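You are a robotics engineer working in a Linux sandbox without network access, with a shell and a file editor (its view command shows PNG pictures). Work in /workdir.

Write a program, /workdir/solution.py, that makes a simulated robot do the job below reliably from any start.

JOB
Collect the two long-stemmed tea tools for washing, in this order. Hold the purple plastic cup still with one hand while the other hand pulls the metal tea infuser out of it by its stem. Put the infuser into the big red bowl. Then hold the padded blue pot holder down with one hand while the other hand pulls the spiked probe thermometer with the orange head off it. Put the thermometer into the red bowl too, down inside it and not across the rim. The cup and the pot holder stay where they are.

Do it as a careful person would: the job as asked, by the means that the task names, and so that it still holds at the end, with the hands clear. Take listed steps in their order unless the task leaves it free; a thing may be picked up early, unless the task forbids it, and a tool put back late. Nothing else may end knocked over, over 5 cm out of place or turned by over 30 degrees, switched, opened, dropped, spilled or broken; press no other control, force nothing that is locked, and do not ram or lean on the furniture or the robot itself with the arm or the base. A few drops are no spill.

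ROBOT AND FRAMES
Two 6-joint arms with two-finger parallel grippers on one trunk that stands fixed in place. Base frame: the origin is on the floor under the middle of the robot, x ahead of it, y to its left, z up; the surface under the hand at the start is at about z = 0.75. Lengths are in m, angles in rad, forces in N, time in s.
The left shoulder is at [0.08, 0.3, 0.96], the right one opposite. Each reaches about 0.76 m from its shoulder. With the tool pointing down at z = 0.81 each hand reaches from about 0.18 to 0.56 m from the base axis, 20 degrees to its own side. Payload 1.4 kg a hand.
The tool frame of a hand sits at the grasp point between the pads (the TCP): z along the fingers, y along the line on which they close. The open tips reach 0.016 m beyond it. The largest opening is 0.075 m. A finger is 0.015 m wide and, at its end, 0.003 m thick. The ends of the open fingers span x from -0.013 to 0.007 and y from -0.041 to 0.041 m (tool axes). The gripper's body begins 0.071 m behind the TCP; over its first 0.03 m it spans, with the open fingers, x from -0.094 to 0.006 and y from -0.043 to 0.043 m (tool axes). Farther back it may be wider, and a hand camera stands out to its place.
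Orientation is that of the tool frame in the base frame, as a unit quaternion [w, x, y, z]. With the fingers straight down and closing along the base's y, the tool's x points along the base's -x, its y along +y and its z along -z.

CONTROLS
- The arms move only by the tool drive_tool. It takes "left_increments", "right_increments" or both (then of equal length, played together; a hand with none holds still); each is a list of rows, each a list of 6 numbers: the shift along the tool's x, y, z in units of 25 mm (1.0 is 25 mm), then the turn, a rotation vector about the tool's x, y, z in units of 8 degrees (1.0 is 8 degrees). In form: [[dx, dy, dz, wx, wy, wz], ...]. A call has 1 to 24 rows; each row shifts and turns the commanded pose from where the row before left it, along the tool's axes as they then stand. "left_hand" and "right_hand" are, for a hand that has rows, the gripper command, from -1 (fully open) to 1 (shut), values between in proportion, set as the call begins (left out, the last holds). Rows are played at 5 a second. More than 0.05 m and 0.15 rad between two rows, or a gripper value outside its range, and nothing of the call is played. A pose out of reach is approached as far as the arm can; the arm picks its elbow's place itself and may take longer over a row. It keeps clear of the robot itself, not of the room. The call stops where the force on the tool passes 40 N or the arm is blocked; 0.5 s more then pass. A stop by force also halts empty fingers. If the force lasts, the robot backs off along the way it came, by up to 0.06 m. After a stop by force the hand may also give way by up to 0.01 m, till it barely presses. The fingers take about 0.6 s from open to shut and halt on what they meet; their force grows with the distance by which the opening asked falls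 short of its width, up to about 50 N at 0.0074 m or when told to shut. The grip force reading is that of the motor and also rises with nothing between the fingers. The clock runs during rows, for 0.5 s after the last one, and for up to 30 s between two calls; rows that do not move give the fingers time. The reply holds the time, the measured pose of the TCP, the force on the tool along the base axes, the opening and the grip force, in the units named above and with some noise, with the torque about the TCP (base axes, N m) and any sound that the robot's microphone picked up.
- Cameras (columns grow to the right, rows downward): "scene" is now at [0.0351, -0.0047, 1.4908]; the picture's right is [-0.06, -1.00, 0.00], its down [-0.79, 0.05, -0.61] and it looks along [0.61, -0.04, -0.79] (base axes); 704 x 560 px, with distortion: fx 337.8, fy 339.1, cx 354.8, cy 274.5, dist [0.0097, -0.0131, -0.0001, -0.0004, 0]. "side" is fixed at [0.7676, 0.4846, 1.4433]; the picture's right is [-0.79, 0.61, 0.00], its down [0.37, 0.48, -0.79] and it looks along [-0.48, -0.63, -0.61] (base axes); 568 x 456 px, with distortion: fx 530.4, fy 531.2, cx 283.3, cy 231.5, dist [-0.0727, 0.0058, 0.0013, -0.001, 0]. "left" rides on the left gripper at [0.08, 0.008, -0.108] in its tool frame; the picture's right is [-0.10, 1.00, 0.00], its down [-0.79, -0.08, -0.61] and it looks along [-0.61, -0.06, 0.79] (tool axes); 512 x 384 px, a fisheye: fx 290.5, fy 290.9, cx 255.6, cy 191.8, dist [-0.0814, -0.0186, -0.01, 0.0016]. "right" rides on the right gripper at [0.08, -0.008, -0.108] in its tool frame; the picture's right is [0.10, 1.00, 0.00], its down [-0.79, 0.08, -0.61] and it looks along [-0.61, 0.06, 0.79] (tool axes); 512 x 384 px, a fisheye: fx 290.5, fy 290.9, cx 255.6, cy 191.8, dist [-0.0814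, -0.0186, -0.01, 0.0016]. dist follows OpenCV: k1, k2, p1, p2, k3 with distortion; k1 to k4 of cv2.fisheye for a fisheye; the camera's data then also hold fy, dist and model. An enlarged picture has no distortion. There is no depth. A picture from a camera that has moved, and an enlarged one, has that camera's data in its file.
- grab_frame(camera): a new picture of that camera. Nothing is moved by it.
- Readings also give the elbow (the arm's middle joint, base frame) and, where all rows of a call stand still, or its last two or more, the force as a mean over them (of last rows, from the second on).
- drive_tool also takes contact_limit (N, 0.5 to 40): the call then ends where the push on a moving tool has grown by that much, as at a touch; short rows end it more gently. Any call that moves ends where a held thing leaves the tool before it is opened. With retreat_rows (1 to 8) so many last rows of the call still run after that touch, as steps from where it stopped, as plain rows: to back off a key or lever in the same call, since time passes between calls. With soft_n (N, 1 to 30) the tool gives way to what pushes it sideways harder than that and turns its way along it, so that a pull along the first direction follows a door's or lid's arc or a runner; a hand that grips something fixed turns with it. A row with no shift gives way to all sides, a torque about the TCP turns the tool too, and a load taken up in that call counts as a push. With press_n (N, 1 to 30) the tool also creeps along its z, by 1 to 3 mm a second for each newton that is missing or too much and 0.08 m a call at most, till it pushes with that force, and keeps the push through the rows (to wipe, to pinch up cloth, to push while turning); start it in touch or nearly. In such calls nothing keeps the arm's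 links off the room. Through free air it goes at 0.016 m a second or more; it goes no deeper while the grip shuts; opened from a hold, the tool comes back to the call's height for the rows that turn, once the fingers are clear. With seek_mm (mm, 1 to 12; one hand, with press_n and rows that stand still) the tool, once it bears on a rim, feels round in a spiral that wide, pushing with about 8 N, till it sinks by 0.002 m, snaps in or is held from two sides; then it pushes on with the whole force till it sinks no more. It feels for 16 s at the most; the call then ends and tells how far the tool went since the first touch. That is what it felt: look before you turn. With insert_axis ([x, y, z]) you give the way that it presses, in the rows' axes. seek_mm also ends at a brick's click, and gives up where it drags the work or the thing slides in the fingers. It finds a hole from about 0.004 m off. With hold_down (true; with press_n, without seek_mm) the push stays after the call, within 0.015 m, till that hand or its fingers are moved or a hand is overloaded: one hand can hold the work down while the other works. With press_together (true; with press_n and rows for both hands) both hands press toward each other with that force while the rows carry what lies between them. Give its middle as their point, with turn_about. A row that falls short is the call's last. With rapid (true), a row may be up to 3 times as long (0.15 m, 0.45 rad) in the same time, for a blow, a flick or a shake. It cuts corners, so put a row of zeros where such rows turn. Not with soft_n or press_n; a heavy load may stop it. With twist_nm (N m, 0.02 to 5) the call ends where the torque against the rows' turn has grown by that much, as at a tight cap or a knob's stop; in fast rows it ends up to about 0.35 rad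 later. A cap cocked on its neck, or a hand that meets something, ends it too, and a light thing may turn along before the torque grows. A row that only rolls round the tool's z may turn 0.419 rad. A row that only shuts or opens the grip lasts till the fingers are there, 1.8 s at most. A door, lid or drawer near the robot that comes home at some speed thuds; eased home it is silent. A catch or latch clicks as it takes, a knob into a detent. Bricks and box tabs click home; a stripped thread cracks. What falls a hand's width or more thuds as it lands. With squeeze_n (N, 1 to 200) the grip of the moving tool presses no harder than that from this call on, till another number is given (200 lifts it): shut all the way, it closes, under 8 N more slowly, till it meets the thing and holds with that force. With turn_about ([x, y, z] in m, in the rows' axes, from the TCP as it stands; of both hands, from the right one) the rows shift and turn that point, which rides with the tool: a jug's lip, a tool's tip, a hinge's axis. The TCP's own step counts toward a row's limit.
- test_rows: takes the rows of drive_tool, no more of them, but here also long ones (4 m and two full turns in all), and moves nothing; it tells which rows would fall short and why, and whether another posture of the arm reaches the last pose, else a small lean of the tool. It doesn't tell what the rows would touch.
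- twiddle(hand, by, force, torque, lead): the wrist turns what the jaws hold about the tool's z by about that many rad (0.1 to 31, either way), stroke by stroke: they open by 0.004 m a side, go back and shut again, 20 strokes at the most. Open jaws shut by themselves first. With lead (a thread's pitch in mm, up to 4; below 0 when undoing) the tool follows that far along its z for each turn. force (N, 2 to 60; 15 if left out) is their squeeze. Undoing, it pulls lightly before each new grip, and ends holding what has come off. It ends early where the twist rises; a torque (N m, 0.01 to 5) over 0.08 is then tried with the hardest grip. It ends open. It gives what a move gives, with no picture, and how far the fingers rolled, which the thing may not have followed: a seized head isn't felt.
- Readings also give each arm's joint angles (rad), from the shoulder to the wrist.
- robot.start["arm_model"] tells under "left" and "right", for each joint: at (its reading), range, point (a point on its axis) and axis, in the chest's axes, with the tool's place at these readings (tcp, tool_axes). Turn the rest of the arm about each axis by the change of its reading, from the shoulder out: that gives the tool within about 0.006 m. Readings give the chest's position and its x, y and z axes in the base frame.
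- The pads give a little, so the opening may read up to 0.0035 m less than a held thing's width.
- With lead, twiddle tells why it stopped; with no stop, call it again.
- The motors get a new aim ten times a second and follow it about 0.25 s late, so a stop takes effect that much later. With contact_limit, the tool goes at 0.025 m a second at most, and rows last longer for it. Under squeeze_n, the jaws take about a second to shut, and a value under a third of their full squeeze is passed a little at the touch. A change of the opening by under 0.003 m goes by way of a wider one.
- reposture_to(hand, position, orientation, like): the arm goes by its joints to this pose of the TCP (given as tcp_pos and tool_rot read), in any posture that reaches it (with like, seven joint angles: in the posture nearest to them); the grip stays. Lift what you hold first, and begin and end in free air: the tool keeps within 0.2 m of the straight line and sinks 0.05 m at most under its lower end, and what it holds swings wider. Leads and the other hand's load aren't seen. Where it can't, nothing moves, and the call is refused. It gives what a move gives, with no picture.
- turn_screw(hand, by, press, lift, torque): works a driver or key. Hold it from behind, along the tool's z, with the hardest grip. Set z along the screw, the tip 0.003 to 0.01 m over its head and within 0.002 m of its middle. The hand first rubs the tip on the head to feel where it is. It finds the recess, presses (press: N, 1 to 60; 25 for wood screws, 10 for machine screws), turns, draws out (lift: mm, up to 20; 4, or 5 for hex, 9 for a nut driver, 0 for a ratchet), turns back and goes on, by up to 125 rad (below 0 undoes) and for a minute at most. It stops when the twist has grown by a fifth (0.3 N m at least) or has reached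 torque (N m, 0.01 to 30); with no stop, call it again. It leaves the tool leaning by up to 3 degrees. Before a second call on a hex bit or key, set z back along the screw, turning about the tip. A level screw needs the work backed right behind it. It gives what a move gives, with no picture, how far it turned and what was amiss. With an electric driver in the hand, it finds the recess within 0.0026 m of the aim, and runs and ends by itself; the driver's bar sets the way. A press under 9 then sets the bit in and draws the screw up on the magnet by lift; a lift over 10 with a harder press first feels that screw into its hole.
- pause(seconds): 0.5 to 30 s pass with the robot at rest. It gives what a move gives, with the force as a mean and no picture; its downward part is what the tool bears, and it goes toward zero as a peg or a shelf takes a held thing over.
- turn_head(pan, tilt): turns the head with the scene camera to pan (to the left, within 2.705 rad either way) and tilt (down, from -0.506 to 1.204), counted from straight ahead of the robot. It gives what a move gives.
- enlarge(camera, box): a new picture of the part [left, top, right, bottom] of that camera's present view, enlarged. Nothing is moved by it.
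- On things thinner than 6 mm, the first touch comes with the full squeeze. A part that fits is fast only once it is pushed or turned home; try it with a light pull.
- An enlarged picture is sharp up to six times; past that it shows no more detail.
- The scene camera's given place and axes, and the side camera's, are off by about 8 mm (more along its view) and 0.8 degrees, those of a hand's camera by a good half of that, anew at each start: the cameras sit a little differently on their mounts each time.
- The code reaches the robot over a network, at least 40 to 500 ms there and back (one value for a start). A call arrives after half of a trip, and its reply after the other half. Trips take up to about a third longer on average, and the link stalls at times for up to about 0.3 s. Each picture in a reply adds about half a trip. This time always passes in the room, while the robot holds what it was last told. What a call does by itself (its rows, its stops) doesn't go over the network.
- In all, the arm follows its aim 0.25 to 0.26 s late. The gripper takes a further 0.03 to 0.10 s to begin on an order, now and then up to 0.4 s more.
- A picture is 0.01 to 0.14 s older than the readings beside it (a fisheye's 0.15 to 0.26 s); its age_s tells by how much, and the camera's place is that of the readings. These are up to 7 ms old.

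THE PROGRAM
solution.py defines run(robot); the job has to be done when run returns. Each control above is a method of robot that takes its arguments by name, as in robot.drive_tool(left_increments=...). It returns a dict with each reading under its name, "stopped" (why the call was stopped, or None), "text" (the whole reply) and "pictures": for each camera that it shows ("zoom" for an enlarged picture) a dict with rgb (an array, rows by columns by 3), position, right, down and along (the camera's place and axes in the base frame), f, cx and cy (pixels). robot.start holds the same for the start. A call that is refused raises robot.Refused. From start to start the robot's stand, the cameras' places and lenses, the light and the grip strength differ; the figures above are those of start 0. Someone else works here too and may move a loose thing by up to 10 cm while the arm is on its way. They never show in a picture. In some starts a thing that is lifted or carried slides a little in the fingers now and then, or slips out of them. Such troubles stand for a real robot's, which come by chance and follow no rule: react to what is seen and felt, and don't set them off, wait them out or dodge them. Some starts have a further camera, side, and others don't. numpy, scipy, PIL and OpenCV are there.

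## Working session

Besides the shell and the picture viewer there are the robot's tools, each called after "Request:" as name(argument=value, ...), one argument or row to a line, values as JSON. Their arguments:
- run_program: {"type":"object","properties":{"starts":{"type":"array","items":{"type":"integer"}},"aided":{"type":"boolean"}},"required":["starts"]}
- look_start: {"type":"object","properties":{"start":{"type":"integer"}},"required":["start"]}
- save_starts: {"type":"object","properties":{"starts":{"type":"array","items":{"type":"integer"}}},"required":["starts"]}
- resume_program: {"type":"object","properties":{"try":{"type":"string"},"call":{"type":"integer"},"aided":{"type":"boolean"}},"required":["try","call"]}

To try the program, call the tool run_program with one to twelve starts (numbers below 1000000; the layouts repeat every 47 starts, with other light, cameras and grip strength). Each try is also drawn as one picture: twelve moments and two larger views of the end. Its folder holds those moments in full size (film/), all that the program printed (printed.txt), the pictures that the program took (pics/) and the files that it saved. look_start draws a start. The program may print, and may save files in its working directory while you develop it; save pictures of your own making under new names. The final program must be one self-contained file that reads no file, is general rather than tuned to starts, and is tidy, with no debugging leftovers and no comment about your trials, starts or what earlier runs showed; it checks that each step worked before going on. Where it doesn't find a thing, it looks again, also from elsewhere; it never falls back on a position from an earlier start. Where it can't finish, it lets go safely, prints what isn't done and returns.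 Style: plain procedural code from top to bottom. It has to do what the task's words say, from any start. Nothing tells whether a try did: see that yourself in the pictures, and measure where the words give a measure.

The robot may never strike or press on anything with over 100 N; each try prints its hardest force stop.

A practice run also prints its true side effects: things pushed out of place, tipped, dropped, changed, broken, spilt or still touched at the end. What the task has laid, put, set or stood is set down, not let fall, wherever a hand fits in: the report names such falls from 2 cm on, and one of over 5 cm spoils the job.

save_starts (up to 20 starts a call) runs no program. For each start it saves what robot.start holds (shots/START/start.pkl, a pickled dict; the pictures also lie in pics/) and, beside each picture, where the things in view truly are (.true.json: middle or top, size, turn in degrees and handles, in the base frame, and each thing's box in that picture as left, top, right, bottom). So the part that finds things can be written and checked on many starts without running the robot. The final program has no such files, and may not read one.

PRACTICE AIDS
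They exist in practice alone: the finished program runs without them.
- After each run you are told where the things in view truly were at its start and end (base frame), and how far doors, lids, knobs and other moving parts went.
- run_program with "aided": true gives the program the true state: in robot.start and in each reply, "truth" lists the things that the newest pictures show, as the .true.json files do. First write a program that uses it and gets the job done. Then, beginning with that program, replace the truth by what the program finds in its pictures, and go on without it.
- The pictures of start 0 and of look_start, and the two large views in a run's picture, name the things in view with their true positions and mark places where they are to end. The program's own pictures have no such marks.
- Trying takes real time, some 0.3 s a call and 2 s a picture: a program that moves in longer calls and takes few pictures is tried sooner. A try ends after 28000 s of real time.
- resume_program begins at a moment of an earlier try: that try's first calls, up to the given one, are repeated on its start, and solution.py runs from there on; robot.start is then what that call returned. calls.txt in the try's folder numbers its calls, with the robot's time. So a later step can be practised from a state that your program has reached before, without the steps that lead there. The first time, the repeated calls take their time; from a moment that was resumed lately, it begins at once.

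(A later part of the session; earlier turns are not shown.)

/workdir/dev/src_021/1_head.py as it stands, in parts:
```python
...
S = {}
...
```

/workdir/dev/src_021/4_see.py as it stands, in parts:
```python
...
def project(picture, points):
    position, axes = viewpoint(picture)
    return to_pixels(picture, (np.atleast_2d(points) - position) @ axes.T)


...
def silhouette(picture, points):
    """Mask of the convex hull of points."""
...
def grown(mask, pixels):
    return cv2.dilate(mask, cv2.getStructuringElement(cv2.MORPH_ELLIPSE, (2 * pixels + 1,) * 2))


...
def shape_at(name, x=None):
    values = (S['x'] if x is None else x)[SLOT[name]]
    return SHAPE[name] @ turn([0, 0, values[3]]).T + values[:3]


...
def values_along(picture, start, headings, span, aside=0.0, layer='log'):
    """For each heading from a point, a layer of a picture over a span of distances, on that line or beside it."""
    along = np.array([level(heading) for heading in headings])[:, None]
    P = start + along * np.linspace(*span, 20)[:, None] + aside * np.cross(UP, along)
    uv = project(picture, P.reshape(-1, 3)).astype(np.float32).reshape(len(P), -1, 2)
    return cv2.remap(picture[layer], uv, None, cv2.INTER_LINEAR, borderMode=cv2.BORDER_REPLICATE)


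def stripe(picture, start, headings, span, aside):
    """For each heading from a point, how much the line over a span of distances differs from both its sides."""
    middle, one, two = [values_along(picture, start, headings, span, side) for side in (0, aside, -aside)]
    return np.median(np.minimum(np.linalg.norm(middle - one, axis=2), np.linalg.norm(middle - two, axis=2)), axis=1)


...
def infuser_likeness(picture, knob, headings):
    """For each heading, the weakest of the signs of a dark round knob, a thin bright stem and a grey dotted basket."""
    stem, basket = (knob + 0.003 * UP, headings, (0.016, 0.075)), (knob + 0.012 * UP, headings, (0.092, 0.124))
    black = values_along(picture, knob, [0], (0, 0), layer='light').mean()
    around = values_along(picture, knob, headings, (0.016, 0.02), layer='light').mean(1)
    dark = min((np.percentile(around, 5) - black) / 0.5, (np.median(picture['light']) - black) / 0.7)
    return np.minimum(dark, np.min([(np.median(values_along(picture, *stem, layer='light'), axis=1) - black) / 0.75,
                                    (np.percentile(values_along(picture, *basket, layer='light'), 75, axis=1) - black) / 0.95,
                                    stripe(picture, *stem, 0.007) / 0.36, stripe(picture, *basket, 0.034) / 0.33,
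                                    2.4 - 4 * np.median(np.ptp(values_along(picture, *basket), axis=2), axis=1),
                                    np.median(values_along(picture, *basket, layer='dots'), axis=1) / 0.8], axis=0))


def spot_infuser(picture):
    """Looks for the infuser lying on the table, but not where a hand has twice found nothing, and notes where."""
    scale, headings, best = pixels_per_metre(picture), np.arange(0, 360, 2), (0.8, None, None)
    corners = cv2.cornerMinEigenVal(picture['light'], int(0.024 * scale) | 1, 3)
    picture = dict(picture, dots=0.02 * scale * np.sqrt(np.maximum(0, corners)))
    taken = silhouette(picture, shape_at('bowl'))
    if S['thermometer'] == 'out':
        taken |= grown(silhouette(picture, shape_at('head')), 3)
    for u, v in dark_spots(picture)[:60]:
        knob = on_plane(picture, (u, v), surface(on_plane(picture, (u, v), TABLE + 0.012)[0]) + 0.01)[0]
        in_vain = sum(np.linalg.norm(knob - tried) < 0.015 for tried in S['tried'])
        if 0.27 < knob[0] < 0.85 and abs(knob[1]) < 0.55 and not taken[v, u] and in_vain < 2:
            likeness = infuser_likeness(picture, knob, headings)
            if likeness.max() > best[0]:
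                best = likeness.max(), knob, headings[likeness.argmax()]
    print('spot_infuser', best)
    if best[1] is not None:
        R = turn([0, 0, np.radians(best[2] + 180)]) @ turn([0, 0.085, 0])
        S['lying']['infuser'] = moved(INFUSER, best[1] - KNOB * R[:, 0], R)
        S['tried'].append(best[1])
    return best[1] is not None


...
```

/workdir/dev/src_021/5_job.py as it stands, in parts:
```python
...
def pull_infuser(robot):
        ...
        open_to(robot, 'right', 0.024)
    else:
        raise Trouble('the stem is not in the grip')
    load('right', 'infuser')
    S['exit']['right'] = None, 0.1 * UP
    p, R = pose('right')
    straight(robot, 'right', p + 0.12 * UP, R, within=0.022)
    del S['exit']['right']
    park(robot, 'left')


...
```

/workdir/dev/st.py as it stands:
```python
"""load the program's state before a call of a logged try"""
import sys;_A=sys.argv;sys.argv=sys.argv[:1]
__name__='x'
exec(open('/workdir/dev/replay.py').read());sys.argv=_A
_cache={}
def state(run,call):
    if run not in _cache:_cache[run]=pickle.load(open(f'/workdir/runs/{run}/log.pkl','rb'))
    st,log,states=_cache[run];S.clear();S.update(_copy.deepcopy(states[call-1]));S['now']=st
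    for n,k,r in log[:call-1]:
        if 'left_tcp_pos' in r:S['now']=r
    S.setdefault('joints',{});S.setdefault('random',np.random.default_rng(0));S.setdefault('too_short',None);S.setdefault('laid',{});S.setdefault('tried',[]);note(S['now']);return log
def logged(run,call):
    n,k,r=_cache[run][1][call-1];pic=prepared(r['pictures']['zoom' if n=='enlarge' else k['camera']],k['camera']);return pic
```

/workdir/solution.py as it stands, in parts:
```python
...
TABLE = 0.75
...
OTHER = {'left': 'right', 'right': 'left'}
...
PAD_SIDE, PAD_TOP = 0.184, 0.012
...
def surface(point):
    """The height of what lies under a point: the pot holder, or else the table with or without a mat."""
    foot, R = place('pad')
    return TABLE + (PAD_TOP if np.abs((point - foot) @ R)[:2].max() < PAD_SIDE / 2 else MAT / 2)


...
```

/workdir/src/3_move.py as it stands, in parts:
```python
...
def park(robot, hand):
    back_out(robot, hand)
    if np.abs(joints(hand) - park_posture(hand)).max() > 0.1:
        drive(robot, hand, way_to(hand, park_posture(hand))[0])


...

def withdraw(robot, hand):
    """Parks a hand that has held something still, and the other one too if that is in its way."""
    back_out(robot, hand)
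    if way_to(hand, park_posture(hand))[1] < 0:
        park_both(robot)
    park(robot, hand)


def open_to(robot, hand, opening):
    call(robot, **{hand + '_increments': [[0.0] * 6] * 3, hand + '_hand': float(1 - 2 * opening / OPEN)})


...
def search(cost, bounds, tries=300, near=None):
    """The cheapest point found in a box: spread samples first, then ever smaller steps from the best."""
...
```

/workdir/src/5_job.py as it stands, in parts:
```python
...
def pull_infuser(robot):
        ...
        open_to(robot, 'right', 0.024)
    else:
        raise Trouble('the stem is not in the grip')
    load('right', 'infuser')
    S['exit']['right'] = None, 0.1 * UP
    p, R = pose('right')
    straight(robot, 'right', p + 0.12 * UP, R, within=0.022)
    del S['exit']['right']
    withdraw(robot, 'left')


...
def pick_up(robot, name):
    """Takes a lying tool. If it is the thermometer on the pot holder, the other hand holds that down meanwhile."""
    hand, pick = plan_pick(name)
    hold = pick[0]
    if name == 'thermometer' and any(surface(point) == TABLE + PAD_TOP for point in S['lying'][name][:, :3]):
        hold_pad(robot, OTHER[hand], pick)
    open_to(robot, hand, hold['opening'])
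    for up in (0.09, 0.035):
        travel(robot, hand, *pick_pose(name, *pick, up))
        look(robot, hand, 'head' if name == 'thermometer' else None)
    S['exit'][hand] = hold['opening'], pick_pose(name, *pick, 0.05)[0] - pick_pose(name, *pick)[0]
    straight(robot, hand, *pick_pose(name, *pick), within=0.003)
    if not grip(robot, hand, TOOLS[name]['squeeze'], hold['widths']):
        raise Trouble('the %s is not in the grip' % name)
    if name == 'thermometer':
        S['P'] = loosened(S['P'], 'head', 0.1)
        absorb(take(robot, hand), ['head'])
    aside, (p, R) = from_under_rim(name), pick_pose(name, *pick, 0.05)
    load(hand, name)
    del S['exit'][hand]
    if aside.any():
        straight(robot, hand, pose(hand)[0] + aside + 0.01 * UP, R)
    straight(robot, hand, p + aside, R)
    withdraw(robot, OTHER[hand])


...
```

Request:
run_program(
  starts=[66,68,69,71],
  aided=true,
)

```text
start 66: the program ran to its end; ended at 238 s after 98 calls; force stops 0; side effects: none; picture: runs/026_start66/film.png
truly, at the start (base frame, m): purple plastic cup middle [0.61, 0.1, 0.798], turned -90.0 degrees; tea infuser middle [0.61, 0.1, 0.824], turned -90.0 degrees; popcorn bowl top [0.45, -0.1, 0.76], turned -90.0 degrees; pot holder middle [0.43, 0.119, 0.758], turned -90.0 degrees; probe thermometer middle [0.43, 0.106, 0.77], turned -90.0 degrees; popcorn bowl middle [0.45, -0.1, 0.805], turned -90.0 degrees; cork placemat middle [0.43, 0.4, 0.752], turned -90.0 degrees; cork placemat middle [0.43, -0.2, 0.752], turned -90.0 degrees; slice of bread middle [0.729, 0.336, 0.771]; bread board middle [0.73, 0.395, 0.757], turned -90.0 degrees; slice of bread middle [0.729, 0.454, 0.771]
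truly, at the end (base frame, m): purple plastic cup middle [0.613, 0.099, 0.798], turned -90.0 degrees; tea infuser middle [0.457, -0.093, 0.789], turned -85.0 degrees; popcorn bowl top [0.45, -0.1, 0.76], turned -90.0 degrees; pot holder middle [0.43, 0.118, 0.757], turned -90.0 degrees; probe thermometer middle [0.46, -0.122, 0.814], turned -64.0 degrees; popcorn bowl middle [0.45, -0.1, 0.805], turned -90.0 degrees; cork placemat middle [0.43, 0.4, 0.752], turned -90.0 degrees; cork placemat middle [0.43, -0.2, 0.752], turned -90.0 degrees
.6  0. ] room 0.030 gap 0.244
   [85] contact move [ 0.2 -0.5  0. ] [-0.1, -0.2, 1.1]
   [86] contact move [-0.8  0.1 -0.6] [-0.2, -0.6, 1.0]
   [87] contact move [-0.5  0.6 -1.9] [-1.7, 1.2, 0.4]
   [88] contact move [ 0.5 -1.3  0.7] [-0.6, -1.3, 1.2]
   [89] contact move [ 2.8 -3.1  3.7] [-0.7, -1.0, 2.4]
   [90] contact move [ 4.6 -4.6  6.5] [-2.0, 1.1, 1.3]
   [91] contact move [ 0.1 -0.1  0.2] [-2.8, 2.1, 1.3]
STEP find_tool ['thermometer'] at call 94 bowl unknown t 232.3
   [95] scene dtcp  {'cup': [0, 0, 0], 'bowl': [0, 0, 0], 'pad': [0, 0, 0]} [(22, {'cup': 0.5, 'bowl': 0.7, 'pad': 0.2})] 1 
filling 29.1 47.8
STEP clear_hands [] at call 95 bowl bowl t 232.3
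   [96] scene dtcp  {'cup': [0, 0, 0], 'bowl': [0, 0, 0], 'pad': [0, 0, 0]} [(22, {'cup': 0.5, 'bowl': 0.6, 'pad': 0.2})] 1 
The infuser is in the bowl.
The thermometer is in the bowl.
cpu 36.290167544 est {'cup': [0.6144, 0.1014, 0.7511, -0.0418], 'bowl': [0.4534, -0.0974, 0.7537, 0.9872], 'pad': [0.421, 0.1209, 0.7488, -0.0031], 'head': [0.4314, 0.1659, 0.7628, 4.7157]}

start 68: the program ran to its end; ended at 234 s after 98 calls; force stops 0; side effects: none; picture: runs/026_start68/film.png
truly, at the start (base frame, m): purple plastic cup middle [0.66, 0.15, 0.798], turned -90.0 degrees; tea infuser middle [0.66, 0.15, 0.824], turned -90.0 degrees; popcorn bowl top [0.5, -0.05, 0.76], turned -90.0 degrees; pot holder middle [0.48, 0.169, 0.758], turned -90.0 degrees; probe thermometer middle [0.48, 0.156, 0.77], turned -90.0 degrees; popcorn bowl middle [0.5, -0.05, 0.805], turned -90.0 degrees; cork placemat middle [0.48, -0.15, 0.752], turned -90.0 degrees; cork placemat middle [0.48, 0.45, 0.752], turned -90.0 degrees; slice of bread middle [0.779, 0.386, 0.771]; bread board middle [0.78, 0.445, 0.757], turned -90.0 degrees; slice of bread middle [0.779, 0.504, 0.771]
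truly, at the end (base frame, m): purple plastic cup middle [0.664, 0.151, 0.798], turned -92.0 degrees; tea infuser middle [0.514, -0.05, 0.789], turned -65.0 degrees; popcorn bowl top [0.5, -0.05, 0.76], turned -90.0 degrees; pot holder middle [0.48, 0.168, 0.757], turned -90.0 degrees; probe thermometer middle [0.516, -0.073, 0.814], turned -62.0 degrees; popcorn bowl middle [0.5, -0.05, 0.805], turned -90.0 degrees; cork placemat middle [0.48, 0.451, 0.752], turned -90.0 degrees; cork placemat middle [0.48, -0.15, 0.752], turned -90.0 degrees
-0.3 -0.2 -0.1] room 0.030 gap 0.291
   [85] contact move [-1.1 -0.7 -0.8] [-1.6, 1.6, 0.9]
   [86] contact move [ 0.6  0.2 -0.1] [0.5, -0.9, 1.3]
   [87] contact move [-0.8 -1.4 -1.2] [-0.3, 0.2, 0.3]
   [88] contact move [ 1.8 -0.7  0.2] [0.4, -0.1, 1.9]
   [89] contact move [ 3.  -3.9  2.7] [0.9, -0.7, 2.5]
   [90] contact move [ 5.8 -4.8  5.2] [-1.9, 1.5, 1.5]
   [91] contact move [ 0.1 -0.3  0.1] [-3.1, 1.3, 1.3]
STEP find_tool ['thermometer'] at call 94 bowl unknown t 229.0
   [95] scene dtcp  {'cup': [1, 0, 0], 'bowl': [0, 0, 0], 'pad': [1, 0, 0]} [(15, {'cup': 0.4, 'bowl': 0.5, 'pad': 0.2})] 1 
filling 27.9 41.6
STEP clear_hands [] at call 95 bowl bowl t 229.0
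   [96] scene dtcp  {'cup': [0, 0, 0], 'bowl': [0, 0, 0], 'pad': [0, 0, 0]} [(15, {'cup': 0.4, 'bowl': 0.6, 'pad': 0.2})] 1 
The infuser is in the bowl.
The thermometer is in the bowl.
cpu 43.649545439 est {'cup': [0.6651, 0.151, 0.7509, 0.3911], 'bowl': [0.502, -0.0499, 0.7536, 0.5792], 'pad': [0.4712, 0.1686, 0.7493, -0.0052], 'head': [0.482, 0.2138, 0.7615, 4.7084]}

start 69: the program ran to its end; ended at 215 s after 96 calls; force stops 0; side effects: none; picture: runs/026_start69/film.png
truly, at the start (base frame, m): purple plastic cup middle [0.61, 0.15, 0.798], turned -90.0 degrees; tea infuser middle [0.61, 0.15, 0.824], turned -90.0 degrees; popcorn bowl top [0.45, -0.05, 0.76], turned -90.0 degrees; pot holder middle [0.43, 0.169, 0.758], turned -90.0 degrees; probe thermometer middle [0.43, 0.156, 0.77], turned -90.0 degrees; popcorn bowl middle [0.45, -0.05, 0.805], turned -90.0 degrees; cork placemat middle [0.43, -0.15, 0.752], turned -90.0 degrees; cork placemat middle [0.43, 0.45, 0.752], turned -90.0 degrees; slice of bread middle [0.729, 0.386, 0.771]; bread board middle [0.73, 0.445, 0.757], turned -90.0 degrees; slice of bread middle [0.729, 0.504, 0.771]
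truly, at the end (base frame, m): purple plastic cup middle [0.611, 0.15, 0.798], turned -90.0 degrees; tea infuser middle [0.461, -0.047, 0.789], turned -64.0 degrees; popcorn bowl top [0.45, -0.05, 0.76], turned -90.0 degrees; pot holder middle [0.43, 0.168, 0.757], turned -90.0 degrees; probe thermometer middle [0.463, -0.073, 0.814], turned -63.0 degrees; popcorn bowl middle [0.45, -0.05, 0.805], turned -90.0 degrees; cork placemat middle [0.43, 0.45, 0.752], turned -90.0 degrees; cork placemat middle [0.43, -0.15, 0.752], turned -90.0 degrees
aight left [ 0.435 -0.014  0.837] err [ 0.2 -1.5 -0.6] [-0.3 -0.3 -0. ] room 0.030 gap 0.282
   [84] contact move [-0.9  0.3 -1.1] [-2.1, 1.2, 0.4]
   [85] contact move [-0.8  0.1 -0.2] [0.2, 1.6, 1.5]
   [86] contact move [ 1.3 -1.3  1.2] [0.0, -0.5, 2.1]
   [87] contact move [ 2.7 -3.   4.3] [1.6, -1.1, 2.2]
   [88] contact move [ 4.1 -4.6  7.7] [0.0, -0.6, 2.2]
   [89] contact move [-0.3 -0.5  0.1] [-0.8, 0.5, 0.8]
STEP find_tool ['thermometer'] at call 92 bowl unknown t 211.0
   [93] scene dtcp  {'cup': [0, 0, 0], 'bowl': [0, 0, 0], 'pad': [0, 0, 0]} [(25, {'cup': 0.5, 'bowl': 0.7, 'pad': 0.2})] 1 
filling 34.7 54.3
STEP clear_hands [] at call 93 bowl bowl t 211.0
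   [94] scene dtcp  {'cup': [0, 0, 0], 'bowl': [0, 0, 0], 'pad': [0, 0, 0]} [(25, {'cup': 0.4, 'bowl': 0.7, 'pad': 0.1})] 1 
The infuser is in the bowl.
The thermometer is in the bowl.
cpu 37.776469077 est {'cup': [0.6113, 0.1499, 0.7511, -0.1394], 'bowl': [0.4509, -0.051, 0.7534, 1.0402], 'pad': [0.4176, 0.1669, 0.751, 0.0047], 'head': [0.4321, 0.2127, 0.7603, 4.716]}

start 71: the program ran to its end; ended at 306 s after 126 calls; force stops 0; side effects: none; picture: runs/026_start71/film.png
truly, at the start (base frame, m): purple plastic cup middle [0.61, 0.1, 0.798], turned -90.0 degrees; tea infuser middle [0.61, 0.1, 0.824], turned -90.0 degrees; popcorn bowl top [0.45, -0.1, 0.76], turned -90.0 degrees; pot holder middle [0.43, 0.119, 0.758], turned -90.0 degrees; probe thermometer middle [0.43, 0.106, 0.77], turned -90.0 degrees; popcorn bowl middle [0.45, -0.1, 0.805], turned -90.0 degrees; cork placemat middle [0.43, -0.2, 0.752], turned -90.0 degrees; cork placemat middle [0.43, 0.4, 0.752], turned -90.0 degrees; slice of bread middle [0.729, 0.336, 0.771]; bread board middle [0.73, 0.395, 0.757], turned -90.0 degrees; slice of bread middle [0.729, 0.454, 0.771]
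truly, at the end (base frame, m): purple plastic cup middle [0.614, 0.099, 0.798], turned -91.0 degrees; tea infuser middle [0.46, -0.096, 0.789], turned -88.0 degrees; popcorn bowl top [0.45, -0.1, 0.76], turned -90.0 degrees; pot holder middle [0.43, 0.118, 0.757], turned -90.0 degrees; probe thermometer middle [0.46, -0.122, 0.814], turned -68.0 degrees; popcorn bowl middle [0.45, -0.1, 0.805], turned -90.0 degrees; cork placemat middle [0.43, 0.401, 0.752], turned -90.0 degrees; cork placemat middle [0.43, -0.2, 0.752], turned -90.0 degrees
[ 0.438 -0.065  0.839] err [ 0.  -0.9  0.2] [0.2 0.1 0.1] room 0.030 gap 0.240
   [114] contact move [-0.3  0.7 -3.3] [0.6, -1.0, 1.1]
   [115] contact move [ 0.2 -1.7  1.2] [-3.4, 1.9, 1.3]
   [116] contact move [ 1.  -1.   0.7] [-0.1, -0.4, 2.0]
   [117] contact move [ 0.7 -3.5  4.2] [-4.1, 2.8, -0.4]
   [118] contact move [ 4.5 -4.7  5.5] [1.0, -1.0, 2.1]
   [119] contact move [ 0.1 -0.3  0.3] [-1.8, 0.6, 1.4]
STEP find_tool ['thermometer'] at call 122 bowl unknown t 300.9
   [123] scene dtcp  {'cup': [1, 0, 0], 'bowl': [0, 0, 0], 'pad': [0, 0, 0]} [(25, {'cup': 0.5, 'bowl': 0.8, 'pad': 0.3})] 1 
filling 33.7 51.6
STEP clear_hands [] at call 123 bowl bowl t 300.9
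   [124] scene dtcp  {'cup': [0, 0, 0], 'bowl': [0, 0, 0], 'pad': [0, 0, 0]} [(24, {'cup': 0.5, 'bowl': 0.7, 'pad': 0.2})] 1 
The infuser is in the bowl.
The thermometer is in the bowl.
cpu 56.323447028 est {'cup': [0.6154, 0.0993, 0.7512, 1.6026], 'bowl': [0.4517, -0.0998, 0.754, 0.8223], 'pad': [0.4208, 0.1191, 0.7479, 1.5659], 'head': [0.4324, 0.1652, 0.7622, 4.7188]}
```

```bash
cd /workdir && grep -H -E 'FAULT drop|Trouble|STOPPED|heard|grip right|MOVED|^lay' runs/026_*/printed.txt | cut -c6-160
```

```text
026_start66/printed.txt:   [29] grip right 0.0047 True
026_start66/printed.txt:FAULT drop infuser [0.613 0.093 0.895]
026_start66/printed.txt:Trouble: the right arm was stopped: slipped
026_start66/printed.txt:   [33] grip right 0.0146 True
026_start66/printed.txt:lay [43.14  30.89  -0.    -0.016] 0.23
026_start66/printed.txt:lay [-63.257  22.      0.002  -2.9  ] 0.57
026_start68/printed.txt:   [26] TRUTH MOVED purple plastic cup [0.66, 0.15, 0.798] [0.664, 0.151, 0.798]
026_start68/printed.txt:   [29] grip right 0.0048 True
026_start68/printed.txt:FAULT drop infuser [0.657 0.142 0.894]
026_start68/printed.txt:Trouble: the right arm was stopped: slipped
026_start68/printed.txt:   [33] grip right 0.0146 True
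026_start68/printed.txt:lay [50.453 32.157 -0.    -5.573] 0.26
026_start68/printed.txt:lay [-63.257  22.356   0.003   6.588] 0.62
026_start69/printed.txt:   [29] grip right 0.0048 True
026_start69/printed.txt:FAULT drop infuser [0.61  0.139 0.889]
026_start69/printed.txt:Trouble: the right arm was stopped: slipped
026_start69/printed.txt:   [33] grip right 0.0144 True
026_start69/printed.txt:lay [46.168 32.057 -0.     0.309] 0.24
026_start69/printed.txt:lay [-63.257  22.409   0.002   0.92 ] 0.58
026_start71/printed.txt:   [32] grip right 0.0048 True
026_start71/printed.txt:FAULT drop infuser [0.61  0.089 0.925]
026_start71/printed.txt:Trouble: the right arm was stopped: slipped
026_start71/printed.txt:   [36] grip right 0.0 False
026_start71/printed.txt:   [62] TRUTH MOVED purple plastic cup [0.611, 0.099, 0.798] [0.615, 0.099, 0.798]
026_start71/printed.txt:   [65] grip right 0.0048 True
026_start71/printed.txt:lay [42.428 24.671 -0.     0.048] 0.12
026_start71/printed.txt:lay [-67.679  22.359  -0.     -0.639] 0.66
```

```bash
cd /workdir && cat dev/pk.py dev/i5.py | cut -c1-250; grep -H 'spot_infuser' runs/0{20,21}_*/printed.txt | cut -c6-150
```

```text
exec(open('/workdir/dev/st.py').read())
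PICS=pickle.load(open('/workdir/dev/pics.pkl','rb'))
def each(test=lambda *a:True):
    for run,c,cam,n,p,s,T in PICS:
        if not test(run,cam,n,s):continue
        S.clear();S.update(_copy.deepcopy(s));S['tried']=[];yield run,c,cam,n,prepared(p,cam),T
def sheet(ims,cols,path='/workdir/dev/m.png'):
    ims=ims+[ims[0]*0]*(-len(ims)%cols)
    Image.fromarray(np.vstack([np.hstack(ims[i:i+cols]) for i in range(0,len(ims),cols)])).save(path)
exec(open('/workdir/dev/pk.py').read())
import io,contextlib
for run,c,cam,n,pic,T in each():
    t=T.get('tea infuser');lying=t and 0.76<t['centre'][2]<0.782 and t['tilt']>80
    buf=io.StringIO()
    with contextlib.redirect_stdout(buf):ok=spot_infuser(pic)
    if ok:
        o,a=own_frame(S['lying']['infuser'],INFUSER);m=o+0.07*a[:,0]
        err=np.linalg.norm((m-t['centre'])[:2]) if t else 9
        print('OK   ' if err<0.02 else 'FALSE',run,c,cam,n,S['infuser'],'err %.3f'%err,buf.getvalue().strip()[13:],t and t['centre'])
    elif lying:
        uv=project(pic,np.array(t['centre']))[0].astype(int);m=grown(hidden(pic)|silhouette(pic,shape_at('bowl')),15)
        vis=0<uv[0]<m.shape[1] and 0<uv[1]<m.shape[0] and not m[uv[1],uv[0]]
        print('MISS ' if vis else 'hid  ',run,c,cam,n,t['centre'])
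021_start38/printed.txt:spot_infuser (np.float64(1.0935263633728027), array([ 0.53442108, -0.30009118,  0.762     ]), np.int64(144))
021_start38/printed.txt:spot_infuser (np.float64(1.001421332359314), array([ 0.44785577, -0.30645386,  0.762     ]), np.int64(124))
021_start55/printed.txt:spot_infuser (np.float64(1.2229065895080566), array([ 0.50545898, -0.29439299,  0.762     ]), np.int64(134))
021_start55/printed.txt:spot_infuser (0.8, None, None)
021_start55/printed.txt:spot_infuser (0.8, None, None)
021_start55/printed.txt:spot_infuser (0.8, None, None)
021_start55/printed.txt:spot_infuser (np.float64(0.8517072796821594), array([0.39015533, 0.02694685, 0.762     ]), np.int64(38))
021_start55/printed.txt:spot_infuser (np.float64(0.9032982587814331), array([ 0.47058578, -0.30899356,  0.762     ]), np.int64(122))
021_start56/printed.txt:spot_infuser (0.8, None, None)
021_start56/printed.txt:spot_infuser (0.8, None, None)
021_start56/printed.txt:spot_infuser (0.8, None, None)
021_start56/printed.txt:spot_infuser (np.float64(1.1142867803573608), array([ 0.57309182, -0.24647177,  0.762     ]), np.int64(80))
021_start56/printed.txt:spot_infuser (0.8, None, None)
021_start56/printed.txt:spot_infuser (0.8, None, None)
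021_start56/printed.txt:spot_infuser (0.8, None, None)
021_start56/printed.txt:spot_infuser (0.8, None, None)
021_start56/printed.txt:spot_infuser (0.8, None, None)
021_start56/printed.txt:spot_infuser (0.8, None, None)
021_start56/printed.txt:spot_infuser (0.8, None, None)
021_start56/printed.txt:spot_infuser (0.8, None, None)
021_start56/printed.txt:spot_infuser (0.8, None, None)
021_start56/printed.txt:spot_infuser (0.8, None, None)
021_start56/printed.txt:spot_infuser (np.float64(1.3096905104716918), array([ 0.56617975, -0.25380221,  0.762     ]), np.int64(68))
021_start7/printed.txt:spot_infuser (0.8, None, None)
021_start7/printed.txt:spot_infuser (0.8, None, None)
021_start7/printed.txt:spot_infuser (0.8, None, None)
021_start7/printed.txt:spot_infuser (np.float64(1.0588281054761157), array([ 0.58005602, -0.20086477,  0.762     ]), np.int64(74))
021_start7/printed.txt:spot_infuser (np.float64(1.1581916809082031), array([ 0.59009953, -0.18159087,  0.762     ]), np.int64(48))
```

```bash
cd /workdir && grep -B3 -A1 '0.8517' runs/021_start55/printed.txt | cut -c1-200; cat > dev/i6.py <<'E'
exec(open('/workdir/dev/st.py').read())
import re,io,contextlib
txt=open('/workdir/runs/021_start55/printed.txt').read().split('\n');i=[k for k,l in enumerate(txt) if '0.8517' in l][0]
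c=int(re.search(r'\[(\d+)\]',txt[i-1]).group(1))
state('021_start55',c+1);S['tried']=[];pic=logged('021_start55',c);spot_infuser(pic)
im=(255*(pic['rgb']/255.)**0.65).astype(np.uint8);im=cv2.resize(im,None,fx=2,fy=2,interpolation=cv2.INTER_CUBIC)
for u,v in project(pic,S['lying']['infuser'][:,:3]):cv2.circle(im,(int(2*u),int(2*v)),1,(0,255,0),-1)
Image.fromarray(im).save('/workdir/dev/m.png')
E
python3 dev/i6.py
```

```text
spot_infuser (0.8, None, None)
   [84] left dtcp [-0.0, 0.0, 0.0] {} [] 0 
   [87] right dtcp [-1.0, 2.0, -0.0] {'cup': [0, 0, 0], 'bowl': [0, 0, 0], 'pad': [0, 0, 0]} [(10, {'cup': 0.3, 'bowl': 0.4, 'pad': 0.3})] 1 
spot_infuser (np.float64(0.8517072796821594), array([0.39015533, 0.02694685, 0.762     ]), np.int64(38))
   [87] right dtcp [-0.0, 0.0, 0.0] {'cup': [0, 0, 0], 'bowl': [0, 0, 0], 'pad': [0, 0, 0]} [(9, {'cup': 0.3, 'bowl': 0.4, 'pad': 0.3})] 1 
spot_infuser (np.float64(0.843530535697937), array([0.39 , 0.027, 0.762]), np.int64(38))
```

View /workdir/dev/m.png

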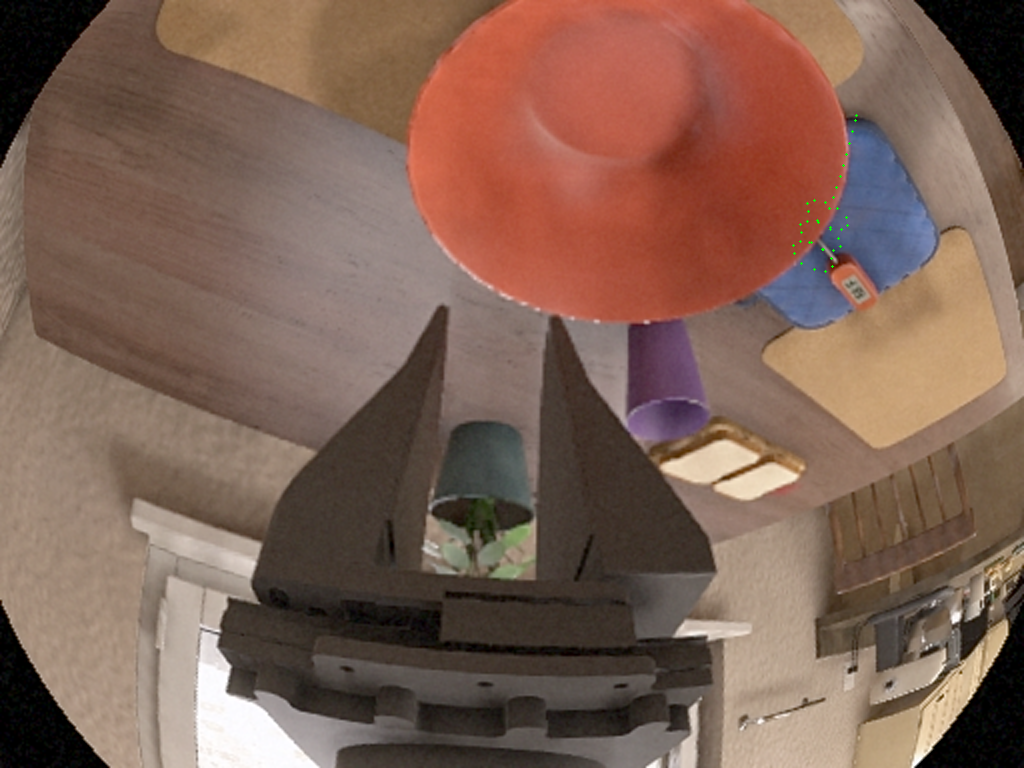

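```bash
cd /workdir && python3 dev/i5.py > /tmp/i5_before.txt 2>&1; sed -i "s/^    taken = silhouette(picture, shape_at('bowl'))$/    taken = silhouette(picture, shape_at('bowl')) | picture['colours']['blue']/" src/4_see.py && grep -n "colours'\]\['blue'\]" src/4_see.py; python3 dev/i6.py 2>&1 | head -3; python3 dev/i5.py > /tmp/i5_after.txt 2>&1; cut -c1-5 /tmp/i5_before.txt | sort | uniq -c; cut -c1-5 /tmp/i5_after.txt | sort | uniq -c; diff /tmp/i5_before.txt /tmp/i5_after.txt | cut -c1-200
```

```text
353:    taken = silhouette(picture, shape_at('bowl')) | picture['colours']['blue']
spot_infuser (np.float64(0.843530535697937), array([0.39 , 0.027, 0.762]), np.int64(38))
      5 FALSE
     17 OK   
     12 hid  
      5 FALSE
     17 OK   
     12 hid  
```

```bash
cd /workdir && sed -i "s/ | picture\['colours'\]\['blue'\]$//" src/4_see.py; grep -E 'FALSE|OK' /tmp/i5_after.txt | sed 's/np.float64//;s/np.int64//' | cut -c1-190
```

```text
OK    016_start31 41 scene enlarge out err 0.019 ((1.065738812781835), array([ 0.655, -0.093,  0.762]), (108)) [0.617, -0.037, 0.771]
FALSE 016_start31 54 scene enlarge out err 0.021 ((0.9816064238548279), array([ 0.657, -0.094,  0.762]), (108)) [0.617, -0.037, 0.771]
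FALSE 016_start31 67 scene enlarge unknown err 0.020 ((0.9585993593728931), array([ 0.659, -0.095,  0.762]), (110)) [0.617, -0.037, 0.771]
FALSE 016_start31 69 scene enlarge out err 0.021 ((0.9676378811183325), array([ 0.659, -0.095,  0.762]), (110)) [0.617, -0.037, 0.771]
FALSE 016_start31 128 scene enlarge unknown err 0.020 ((0.9676024913787842), array([ 0.659, -0.094,  0.762]), (110)) [0.617, -0.037, 0.771]
OK    016_start31 130 scene enlarge out err 0.019 ((1.0390459836533743), array([ 0.659, -0.092,  0.762]), (112)) [0.617, -0.037, 0.771]
OK    016_start34 39 scene enlarge unknown err 0.009 ((1.2160944938659668), array([0.607, 0.167, 0.762]), (276)) [0.606, 0.1, 0.771]
OK    016_start34 41 scene enlarge out err 0.008 ((1.0358734130859375), array([0.608, 0.167, 0.762]), (274)) [0.606, 0.1, 0.771]
OK    018_start38 56 scene enlarge unknown err 0.018 ((1.0876030921936035), array([ 0.535, -0.297,  0.762]), (144)) [0.467, -0.256, 0.775]
OK    018_start38 57 scene enlarge out err 0.018 ((1.1345263719558716), array([ 0.535, -0.296,  0.762]), (146)) [0.467, -0.256, 0.775]
OK    018_start38 80 scene enlarge unknown err 0.011 ((1.0216971635818481), array([ 0.395, -0.281,  0.762]), (110)) [0.37, -0.212, 0.775]
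OK    018_start38 81 scene enlarge out err 0.011 ((1.014954924583435), array([ 0.395, -0.281,  0.762]), (110)) [0.37, -0.212, 0.775]
FALSE 018_start38 174 scene enlarge out err 0.342 ((0.8244423866271973), array([0.508, 0.01 , 0.762]), (100)) [0.222, -0.133, 0.02]
OK    018_start7 79 right grab_frame unknown err 0.006 ((1.126771150914639), array([ 0.571, -0.201,  0.762]), (72)) [0.586, -0.138, 0.771]
OK    018_start8 53 scene enlarge unknown err 0.012 ((1.0848584175109863), array([ 0.426, -0.281,  0.762]), (110)) [0.396, -0.215, 0.775]
OK    018_start8 54 scene enlarge out err 0.012 ((1.120246410369873), array([ 0.425, -0.28 ,  0.762]), (108)) [0.396, -0.215, 0.775]
OK    018_start8 77 scene enlarge unknown err 0.012 ((0.8543750643730164), array([ 0.609, -0.266,  0.762]), (198)) [0.538, -0.285, 0.775]
OK    018_start8 78 scene enlarge out err 0.013 ((0.8639015555381775), array([ 0.609, -0.266,  0.762]), (198)) [0.538, -0.285, 0.775]
OK    018_start8 105 scene enlarge unknown err 0.009 ((0.8674883842468262), array([ 0.51 , -0.266,  0.762]), (260)) [0.491, -0.326, 0.775]
OK    018_start8 106 scene enlarge out err 0.010 ((1.0085657835006714), array([ 0.504, -0.265,  0.762]), (268)) [0.491, -0.326, 0.775]
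OK    018_start8 120 scene enlarge unknown err 0.010 ((0.982353150844574), array([ 0.503, -0.266,  0.762]), (268)) [0.491, -0.326, 0.775]
OK    018_start8 123 scene enlarge out err 0.010 ((0.981626033782959), array([ 0.503, -0.266,  0.762]), (268)) [0.491, -0.326, 0.775]
```

```bash
cd /workdir && python3 - <<'E'
p='src/4_see.py';s=open(p).read()
old='''    picture = dict(picture, dots=0.02 * scale * np.sqrt(np.maximum(0, corners)))
    taken = silhouette(picture, shape_at('bowl'))
'''
new='''    taken = silhouette(picture, shape_at('bowl'))
    picture = dict(picture, dots=0.02 * scale * np.sqrt(np.maximum(0, corners)), bowl=grown(taken, 3))
'''
assert old in s
s=s.replace(old,new)
old='''    return np.minimum(dark, np.min(['''
new='''    in_sight = values_along(picture, *basket, layer='bowl').max(1) == 0
    return np.minimum(dark * in_sight, np.min(['''
assert old in s
s=s.replace(old,new)
open(p,'w').write(s)
E
python3 dev/i6.py 2>&1 | head -1; python3 dev/i5.py > /tmp/i5_after.txt 2>&1; diff /tmp/i5_before.txt /tmp/i5_after.txt | cut -c1-200
```

```text
spot_infuser (0.8, None, None)
4,7c4,7
< FALSE 016_start31 67 scene enlarge unknown err 0.020 (np.float64(0.9585993593728931), array([ 0.659, -0.095,  0.762]), np.int64(110)) [0.617, -0.037, 0.771]
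< FALSE 016_start31 69 scene enlarge out err 0.021 (np.float64(0.9676378811183325), array([ 0.659, -0.095,  0.762]), np.int64(110)) [0.617, -0.037, 0.771]
< FALSE 016_start31 128 scene enlarge unknown err 0.020 (np.float64(0.9676024913787842), array([ 0.659, -0.094,  0.762]), np.int64(110)) [0.617, -0.037, 0.771]
< OK    016_start31 130 scene enlarge out err 0.019 (np.float64(1.0390459836533743), array([ 0.659, -0.092,  0.762]), np.int64(112)) [0.617, -0.037, 0.771]
---
> hid   016_start31 67 scene enlarge [0.617, -0.037, 0.771]
> hid   016_start31 69 scene enlarge [0.617, -0.037, 0.771]
> FALSE 016_start31 128 scene enlarge unknown err 0.023 (np.float64(0.9585151672363281), array([ 0.659, -0.094,  0.762]), np.int64(108)) [0.617, -0.037, 0.771]
> FALSE 016_start31 130 scene enlarge out err 0.023 (np.float64(0.8477490544319153), array([ 0.659, -0.092,  0.762]), np.int64(108)) [0.617, -0.037, 0.771]
```

```bash
cd /workdir && sed -i "s/bowl=grown(taken, 3))/bowl=taken.copy())/; s/layer='bowl').max(1) == 0/layer='bowl').mean(1) < 0.3/" src/4_see.py; python3 dev/i6.py 2>&1 | head -1; python3 dev/i5.py > /tmp/i5_after.txt 2>&1; diff /tmp/i5_before.txt /tmp/i5_after.txt | cut -c1-200
```

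```text
spot_infuser (np.float64(0.843530535697937), array([0.39 , 0.027, 0.762]), np.int64(38))
```

```bash
cd /workdir && python3 - <<'E'
p='src/4_see.py';s=open(p).read()
s=s.replace('''    taken = silhouette(picture, shape_at('bowl'))
    picture = dict(picture, dots=0.02 * scale * np.sqrt(np.maximum(0, corners)), bowl=taken.copy())
''','''    picture = dict(picture, dots=0.02 * scale * np.sqrt(np.maximum(0, corners)))
    taken = silhouette(picture, shape_at('bowl'))
''')
i=s.index("    in_sight = ");j=s.index("def spot_infuser")
s=s[:i]+'''    tint = np.max([np.median(np.ptp(values_along(picture, *basket, aside), axis=2), axis=1) for aside in (-0.006, 0.006)], axis=0)
    return np.minimum(dark, np.min([(np.median(values_along(picture, *stem, layer='light'), axis=1) - black) / 0.75,
                                    (np.percentile(values_along(picture, *basket, layer='light'), 75, axis=1) - black) / 0.95,
                                    stripe(picture, *stem, 0.007) / 0.36, stripe(picture, *basket, 0.034) / 0.33, 2.4 - 4 * tint,
                                    np.median(values_along(picture, *basket, layer='dots'), axis=1) / 0.8], axis=0))


'''+s[j:]
open(p,'w').write(s)
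E
python3 dev/i6.py 2>&1 | head -1; python3 dev/i5.py > /tmp/i5_after.txt 2>&1; diff /tmp/i5_before.txt /tmp/i5_after.txt | sed 's/np.float64//;s/np.int64//' | cut -c1-170
```

```text
spot_infuser (0.8, None, None)
4,7c4,7
< FALSE 016_start31 67 scene enlarge unknown err 0.020 ((0.9585993593728931), array([ 0.659, -0.095,  0.762]), (110)) [0.617, -0.037, 0.771]
< FALSE 016_start31 69 scene enlarge out err 0.021 ((0.9676378811183325), array([ 0.659, -0.095,  0.762]), (110)) [0.617, -0.037, 0.771]
< FALSE 016_start31 128 scene enlarge unknown err 0.020 ((0.9676024913787842), array([ 0.659, -0.094,  0.762]), (110)) [0.617, -0.037, 0.771]
< OK    016_start31 130 scene enlarge out err 0.019 ((1.0390459836533743), array([ 0.659, -0.092,  0.762]), (112)) [0.617, -0.037, 0.771]
---
> hid   016_start31 67 scene enlarge [0.617, -0.037, 0.771]
> hid   016_start31 69 scene enlarge [0.617, -0.037, 0.771]
> FALSE 016_start31 128 scene enlarge unknown err 0.023 ((0.9585151672363281), array([ 0.659, -0.094,  0.762]), (108)) [0.617, -0.037, 0.771]
> FALSE 016_start31 130 scene enlarge out err 0.021 ((0.8775343894958496), array([ 0.659, -0.092,  0.762]), (110)) [0.617, -0.037, 0.771]
12,16c12,15
< OK    018_start38 56 scene enlarge unknown err 0.018 ((1.0876030921936035), array([ 0.535, -0.297,  0.762]), (144)) [0.467, -0.256, 0.775]
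< OK    018_start38 57 scene enlarge out err 0.018 ((1.1345263719558716), array([ 0.535, -0.296,  0.762]), (146)) [0.467, -0.256, 0.775]
< OK    018_start38 80 scene enlarge unknown err 0.011 ((1.0216971635818481), array([ 0.395, -0.281,  0.762]), (110)) [0.37, -0.212, 0.775]
< OK    018_start38 81 scene enlarge out err 0.011 ((1.014954924583435), array([ 0.395, -0.281,  0.762]), (110)) [0.37, -0.212, 0.775]
< FALSE 018_start38 174 scene enlarge out err 0.342 ((0.8244423866271973), array([0.508, 0.01 , 0.762]), (100)) [0.222, -0.133, 0.02]
---
> OK    018_start38 56 scene enlarge unknown err 0.018 ((1.014009952545166), array([ 0.535, -0.297,  0.762]), (146)) [0.467, -0.256, 0.775]
> OK    018_start38 57 scene enlarge out err 0.018 ((1.0735383033752441), array([ 0.535, -0.296,  0.762]), (146)) [0.467, -0.256, 0.775]
> OK    018_start38 80 scene enlarge unknown err 0.011 ((0.9992127418518066), array([ 0.395, -0.281,  0.762]), (110)) [0.37, -0.212, 0.775]
> OK    018_start38 81 scene enlarge out err 0.011 ((0.9919686317443848), array([ 0.395, -0.281,  0.762]), (110)) [0.37, -0.212, 0.775]
27,28c26,27
< OK    018_start8 53 scene enlarge unknown err 0.012 ((1.0848584175109863), array([ 0.426, -0.281,  0.762]), (110)) [0.396, -0.215, 0.775]
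< OK    018_start8 54 scene enlarge out err 0.012 ((1.120246410369873), array([ 0.425, -0.28 ,  0.762]), (108)) [0.396, -0.215, 0.775]
---
> MISS  018_start8 53 scene enlarge [0.396, -0.215, 0.775]
> OK    018_start8 54 scene enlarge out err 0.010 ((0.9613833427429199), array([ 0.425, -0.28 ,  0.762]), (114)) [0.396, -0.215, 0.775]
31,34c30,33
< OK    018_start8 105 scene enlarge unknown err 0.009 ((0.8674883842468262), array([ 0.51 , -0.266,  0.762]), (260)) [0.491, -0.326, 0.775]
< OK    018_start8 106 scene enlarge out err 0.010 ((1.0085657835006714), array([ 0.504, -0.265,  0.762]), (268)) [0.491, -0.326, 0.775]
< OK    018_start8 120 scene enlarge unknown err 0.010 ((0.982353150844574), array([ 0.503, -0.266,  0.762]), (268)) [0.491, -0.326, 0.775]
< OK    018_start8 123 scene enlarge out err 0.010 ((0.981626033782959), array([ 0.503, -0.266,  0.762]), (268)) [0.491, -0.326, 0.775]
---
> MISS  018_start8 105 scene enlarge [0.491, -0.326, 0.775]
> OK    018_start8 106 scene enlarge out err 0.010 ((0.9330859184265137), array([ 0.504, -0.265,  0.762]), (268)) [0.491, -0.326, 0.775]
> OK    018_start8 120 scene enlarge unknown err 0.010 ((0.8666062355041504), array([ 0.503, -0.266,  0.762]), (268)) [0.491, -0.326, 0.775]
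> OK    018_start8 123 scene enlarge out err 0.010 ((0.9031329154968262), array([ 0.503, -0.266,  0.762]), (268)) [0.491, -0.326, 0.775]
```

```bash
cd /workdir && python3 - <<'E'
p='src/4_see.py';s=open(p).read()
old='''    tint = np.max([np.median(np.ptp(values_along(picture, *basket, aside), axis=2), axis=1) for aside in (-0.006, 0.006)], axis=0)
'''
new='''    tint = np.max([np.median(np.ptp(values_along(picture, *basket, aside), axis=2), axis=1) - 35 * abs(aside)
                   for aside in (-0.006, 0, 0.006)], axis=0)
'''
assert old in s
open(p,'w').write(s.replace(old,new))
E
python3 dev/i6.py 2>&1 | head -1; python3 dev/i5.py > /tmp/i5_after.txt 2>&1; diff /tmp/i5_before.txt /tmp/i5_after.txt | sed 's/np.float64//;s/np.int64//' | cut -c1-170
```

```text
spot_infuser (0.8, None, None)
7c7
< OK    016_start31 130 scene enlarge out err 0.019 ((1.0390459836533743), array([ 0.659, -0.092,  0.762]), (112)) [0.617, -0.037, 0.771]
---
> FALSE 016_start31 130 scene enlarge out err 0.021 ((1.0300027132034302), array([ 0.659, -0.092,  0.762]), (110)) [0.617, -0.037, 0.771]
16d15
< FALSE 018_start38 174 scene enlarge out err 0.342 ((0.8244423866271973), array([0.508, 0.01 , 0.762]), (100)) [0.222, -0.133, 0.02]
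```

```bash
cd /workdir && python3 - <<'E'
import re
p='src/3_move.py';s=open(p).read()
i=s.index("def withdraw");j=s.index("def open_to")
s=s[:i]+s[j:]
open(p,'w').write(s)
p='src/5_job.py';s=open(p).read()
s=s.replace("    withdraw(robot, 'left')\n","    park(robot, 'left')\n")
old="    withdraw(robot, OTHER[hand])\n"
assert old in s
s=s.replace(old,"""    if on_pad:
        park(robot, hand)
        park(robot, OTHER[hand])
""")
old="""    if name == 'thermometer' and any(surface(point) == TABLE + PAD_TOP for point in S['lying'][name][:, :3]):
        hold_pad"""
assert old in s
s=s.replace(old,"""    on_pad = name == 'thermometer' and any(surface(point) == TABLE + PAD_TOP for point in S['lying'][name][:, :3])
    if on_pad:
        hold_pad""")
open(p,'w').write(s)
for p in ('src/4_see.py','src/5_job.py'):
    s=open(p).read()
    s,n=re.subn(r"    print\('(plan_pull|plan_pick|plan_press|press|lay|spot_infuser|filling)',.*\n","",s);print(p,n)
    open(p,'w').write(s)
E
grep -n "print(" src/[0-9]*.py; ./build.sh final; python3 -m pyflakes solution.py 2>&1 | head; awk 'length>130' solution.py | wc -l; wc -l solution.py; awk '{print length}' solution.py | sort -n | tail -3
```

```text
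src/4_see.py 2
src/5_job.py 5
src/3_move.py:149:        print('Trouble:', trouble)
src/5_job.py:373:            print('Trouble:', trouble)
src/5_job.py:381:        print('The %s is in the bowl.' % name if S[name] == 'bowl' else 'Not done: the %s is not in the bowl.' % name)
python3.13: No module named pyflakes
1
1363 solution.py
129
129
133
```

```bash
cd /workdir && python3 - <<'E'
import ast,re
src=open('solution.py').read();t=ast.parse(src)
names=[n.name for n in t.body if isinstance(n,(ast.FunctionDef,ast.ClassDef))]+[x.id for n in t.body if isinstance(n,ast.Assign) for tg in n.targets for x in ast.walk(tg) if isinstance(x,ast.Name)]
loads=[x.id for x in ast.walk(t) if isinstance(x,ast.Name) and isinstance(x.ctx,ast.Load)]
print('unused',[n for n in names if n not in loads])
for f in ast.walk(t):
    if isinstance(f,ast.FunctionDef):
        st={x.id for x in ast.walk(f) if isinstance(x,ast.Name) and isinstance(x.ctx,ast.Store)}|{a.arg for a in f.args.args};ld={x.id for x in ast.walk(f) if isinstance(x,ast.Name) and isinstance(x.ctx,ast.Load)}
        if st-ld-{'_'}:print(f.name,st-ld)
print(set(re.findall(r"S\['(\w+)'\]",src)))
E
awk 'length>120{print FILENAME":"FNR": "$0}' src/[0-9]*.py; grep -n '#' solution.py | cut -c1-150
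```

```text
unused ['run']
blobs {'n', '_'}
{'now', 'exit', 'overview', 'laid', 'infuser', 'load', 'P', 'filling', 'slack', 'model', 'joints', 'eye', 'chest', 'thermometer', 'random', 'found', 'tried', 'lying', 'too_short', 'looked', 'x', 'levers'}
src/1_head.py:136: # For a thin part and for the thermometer's head: the opening to get round it, and the widths that it may read in the grip.
src/1_head.py:139: # The tools in their order: where one may be held when it lies (the best place first), the squeeze, and the least area of
src/1_head.py:141: TOOLS = {'infuser': dict(shape=INFUSER, holds=[dict(THIN, x=x) for x in (0.085, 0.105, 0.068)], squeeze=40, area=0.0005),
src/2_arm.py:29:     return np.array(S['now'][hand + '_tcp_pos']), Rotation.from_quat(np.roll(S['now'][hand + '_tool_rot'], -1)).as_matrix()
src/2_arm.py:112:     groups += [rod(points[1], points[2], 0.05, 5), rod(points[2], points[3], 0.045, 7), rod(points[3], points[4], 0.04, 3)]
src/3_move.py:104:         return solve(hand, p + [0, outward * SIDE[hand], height] - back * unit((p - shoulder(hand)) * [1, 1, 0]), R, q)[0]
src/4_see.py:16:     xy = (np.atleast_2d(uv) - np.array([picture['cx'], picture['cy']])) / [picture['f'], picture.get('fy', picture['f'])]
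src/4_see.py:91:     masks = {k: cv2.morphologyEx(m.astype(np.uint8), cv2.MORPH_OPEN, np.ones((3, 3), np.uint8)) for k, m in masks.items()}
src/4_see.py:167:             if (blob & near).sum() > 0.5 * blob.sum() and all((blob & m).sum() <= (blob & expected[name]).sum() for m in rivals):
src/4_see.py:206:     sigma = np.concatenate([np.full(len(rays), np.hypot(0.7 / picture['f'], ROUGH[name] / np.linalg.norm(place(name)[0] - position)))
src/4_see.py:344:                                     (np.percentile(values_along(picture, *basket, layer='light'), 75, axis=1) - black) / 0.95,
src/4_see.py:345:                                     stripe(picture, *stem, 0.007) / 0.36, stripe(picture, *basket, 0.034) / 0.33, 2.4 - 4 * tint,
src/4_see.py:388:                                          'pad': ('blue', 0.01, 0.005, 0.05), 'head': ('orange', 0.008, 0.0007, 0.0045)}[name]
src/4_see.py:393:         P = on_plane(picture, cv2.convexHull(cv2.findNonZero(blob))[:, 0], FOOT[name] + height)[:, :2].astype(np.float32)
src/4_see.py:436:     """Tries a finder on pictures from each free hand held over the table and from the turned head, until it succeeds."""
src/5_job.py:109:         gaps = [room(np.vstack(groups[:2]), [name, 'table', 'pad']), room(np.vstack(groups[2:])), room(body(hand, q), [name])]
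src/5_job.py:241:     """Which way a tool is laid in the bowl, and the cost of that. The first lies across the way the second will come."""
src/5_job.py:307:              model={hand: {key: np.array(value, float) for key, value in start['arm_model'][hand].items()} for hand in OTHER},
src/5_job.py:310:     S['levers'] = {hand: jacobian(p, points, axes)[:3] for hand in OTHER for p, _, points, axes in [chain(hand, joints(hand))]}
20:STRETCH, STRAIGHT_ELBOW = 0.516, 0.24  # From shoulder to wrist with a straight arm, and the elbow's angle then.
21:LEAST_BEND = 0.6  # A straighter elbow is too near the end of the reach to be steered.
23:# Profiles (radius, height over the foot) and sizes of the things.
31:KNOB, STEM_GRIP = 0.132, 0.104  # From the end of the infuser's basket.
33:# Where each unknown lies in the estimate. An arm has six joint offsets, a shift of its base and a small shift and
34:# turn that hold only near its last picture. A thing has x, y, the height of its foot and its turn.
51:# ---------------------------------------------------------------- geometry
130:# Both tools as spheres, lying along x: the infuser from its basket's end, the thermometer from its head's middle.
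136:# For a thin part and for the thermometer's head: the opening to get round it, and the widths that it may read in the grip.
139:# The tools in their order: where one may be held when it lies (the best place first), the squeeze, and the least area of
140:# the bowl's red that it covers.
157:# ---------------------------------------------------------------- the arms and the room they need
298:# ---------------------------------------------------------------- moving
499:# ---------------------------------------------------------------- cameras
632:# ---------------------------------------------------------------- the estimate
798:# ---------------------------------------------------------------- finding things
985:# ---------------------------------------------------------------- out of the cup
1073:# ---------------------------------------------------------------- off the pot holder or the table
1191:# ---------------------------------------------------------------- into the bowl
1283:# ---------------------------------------------------------------- the job
```

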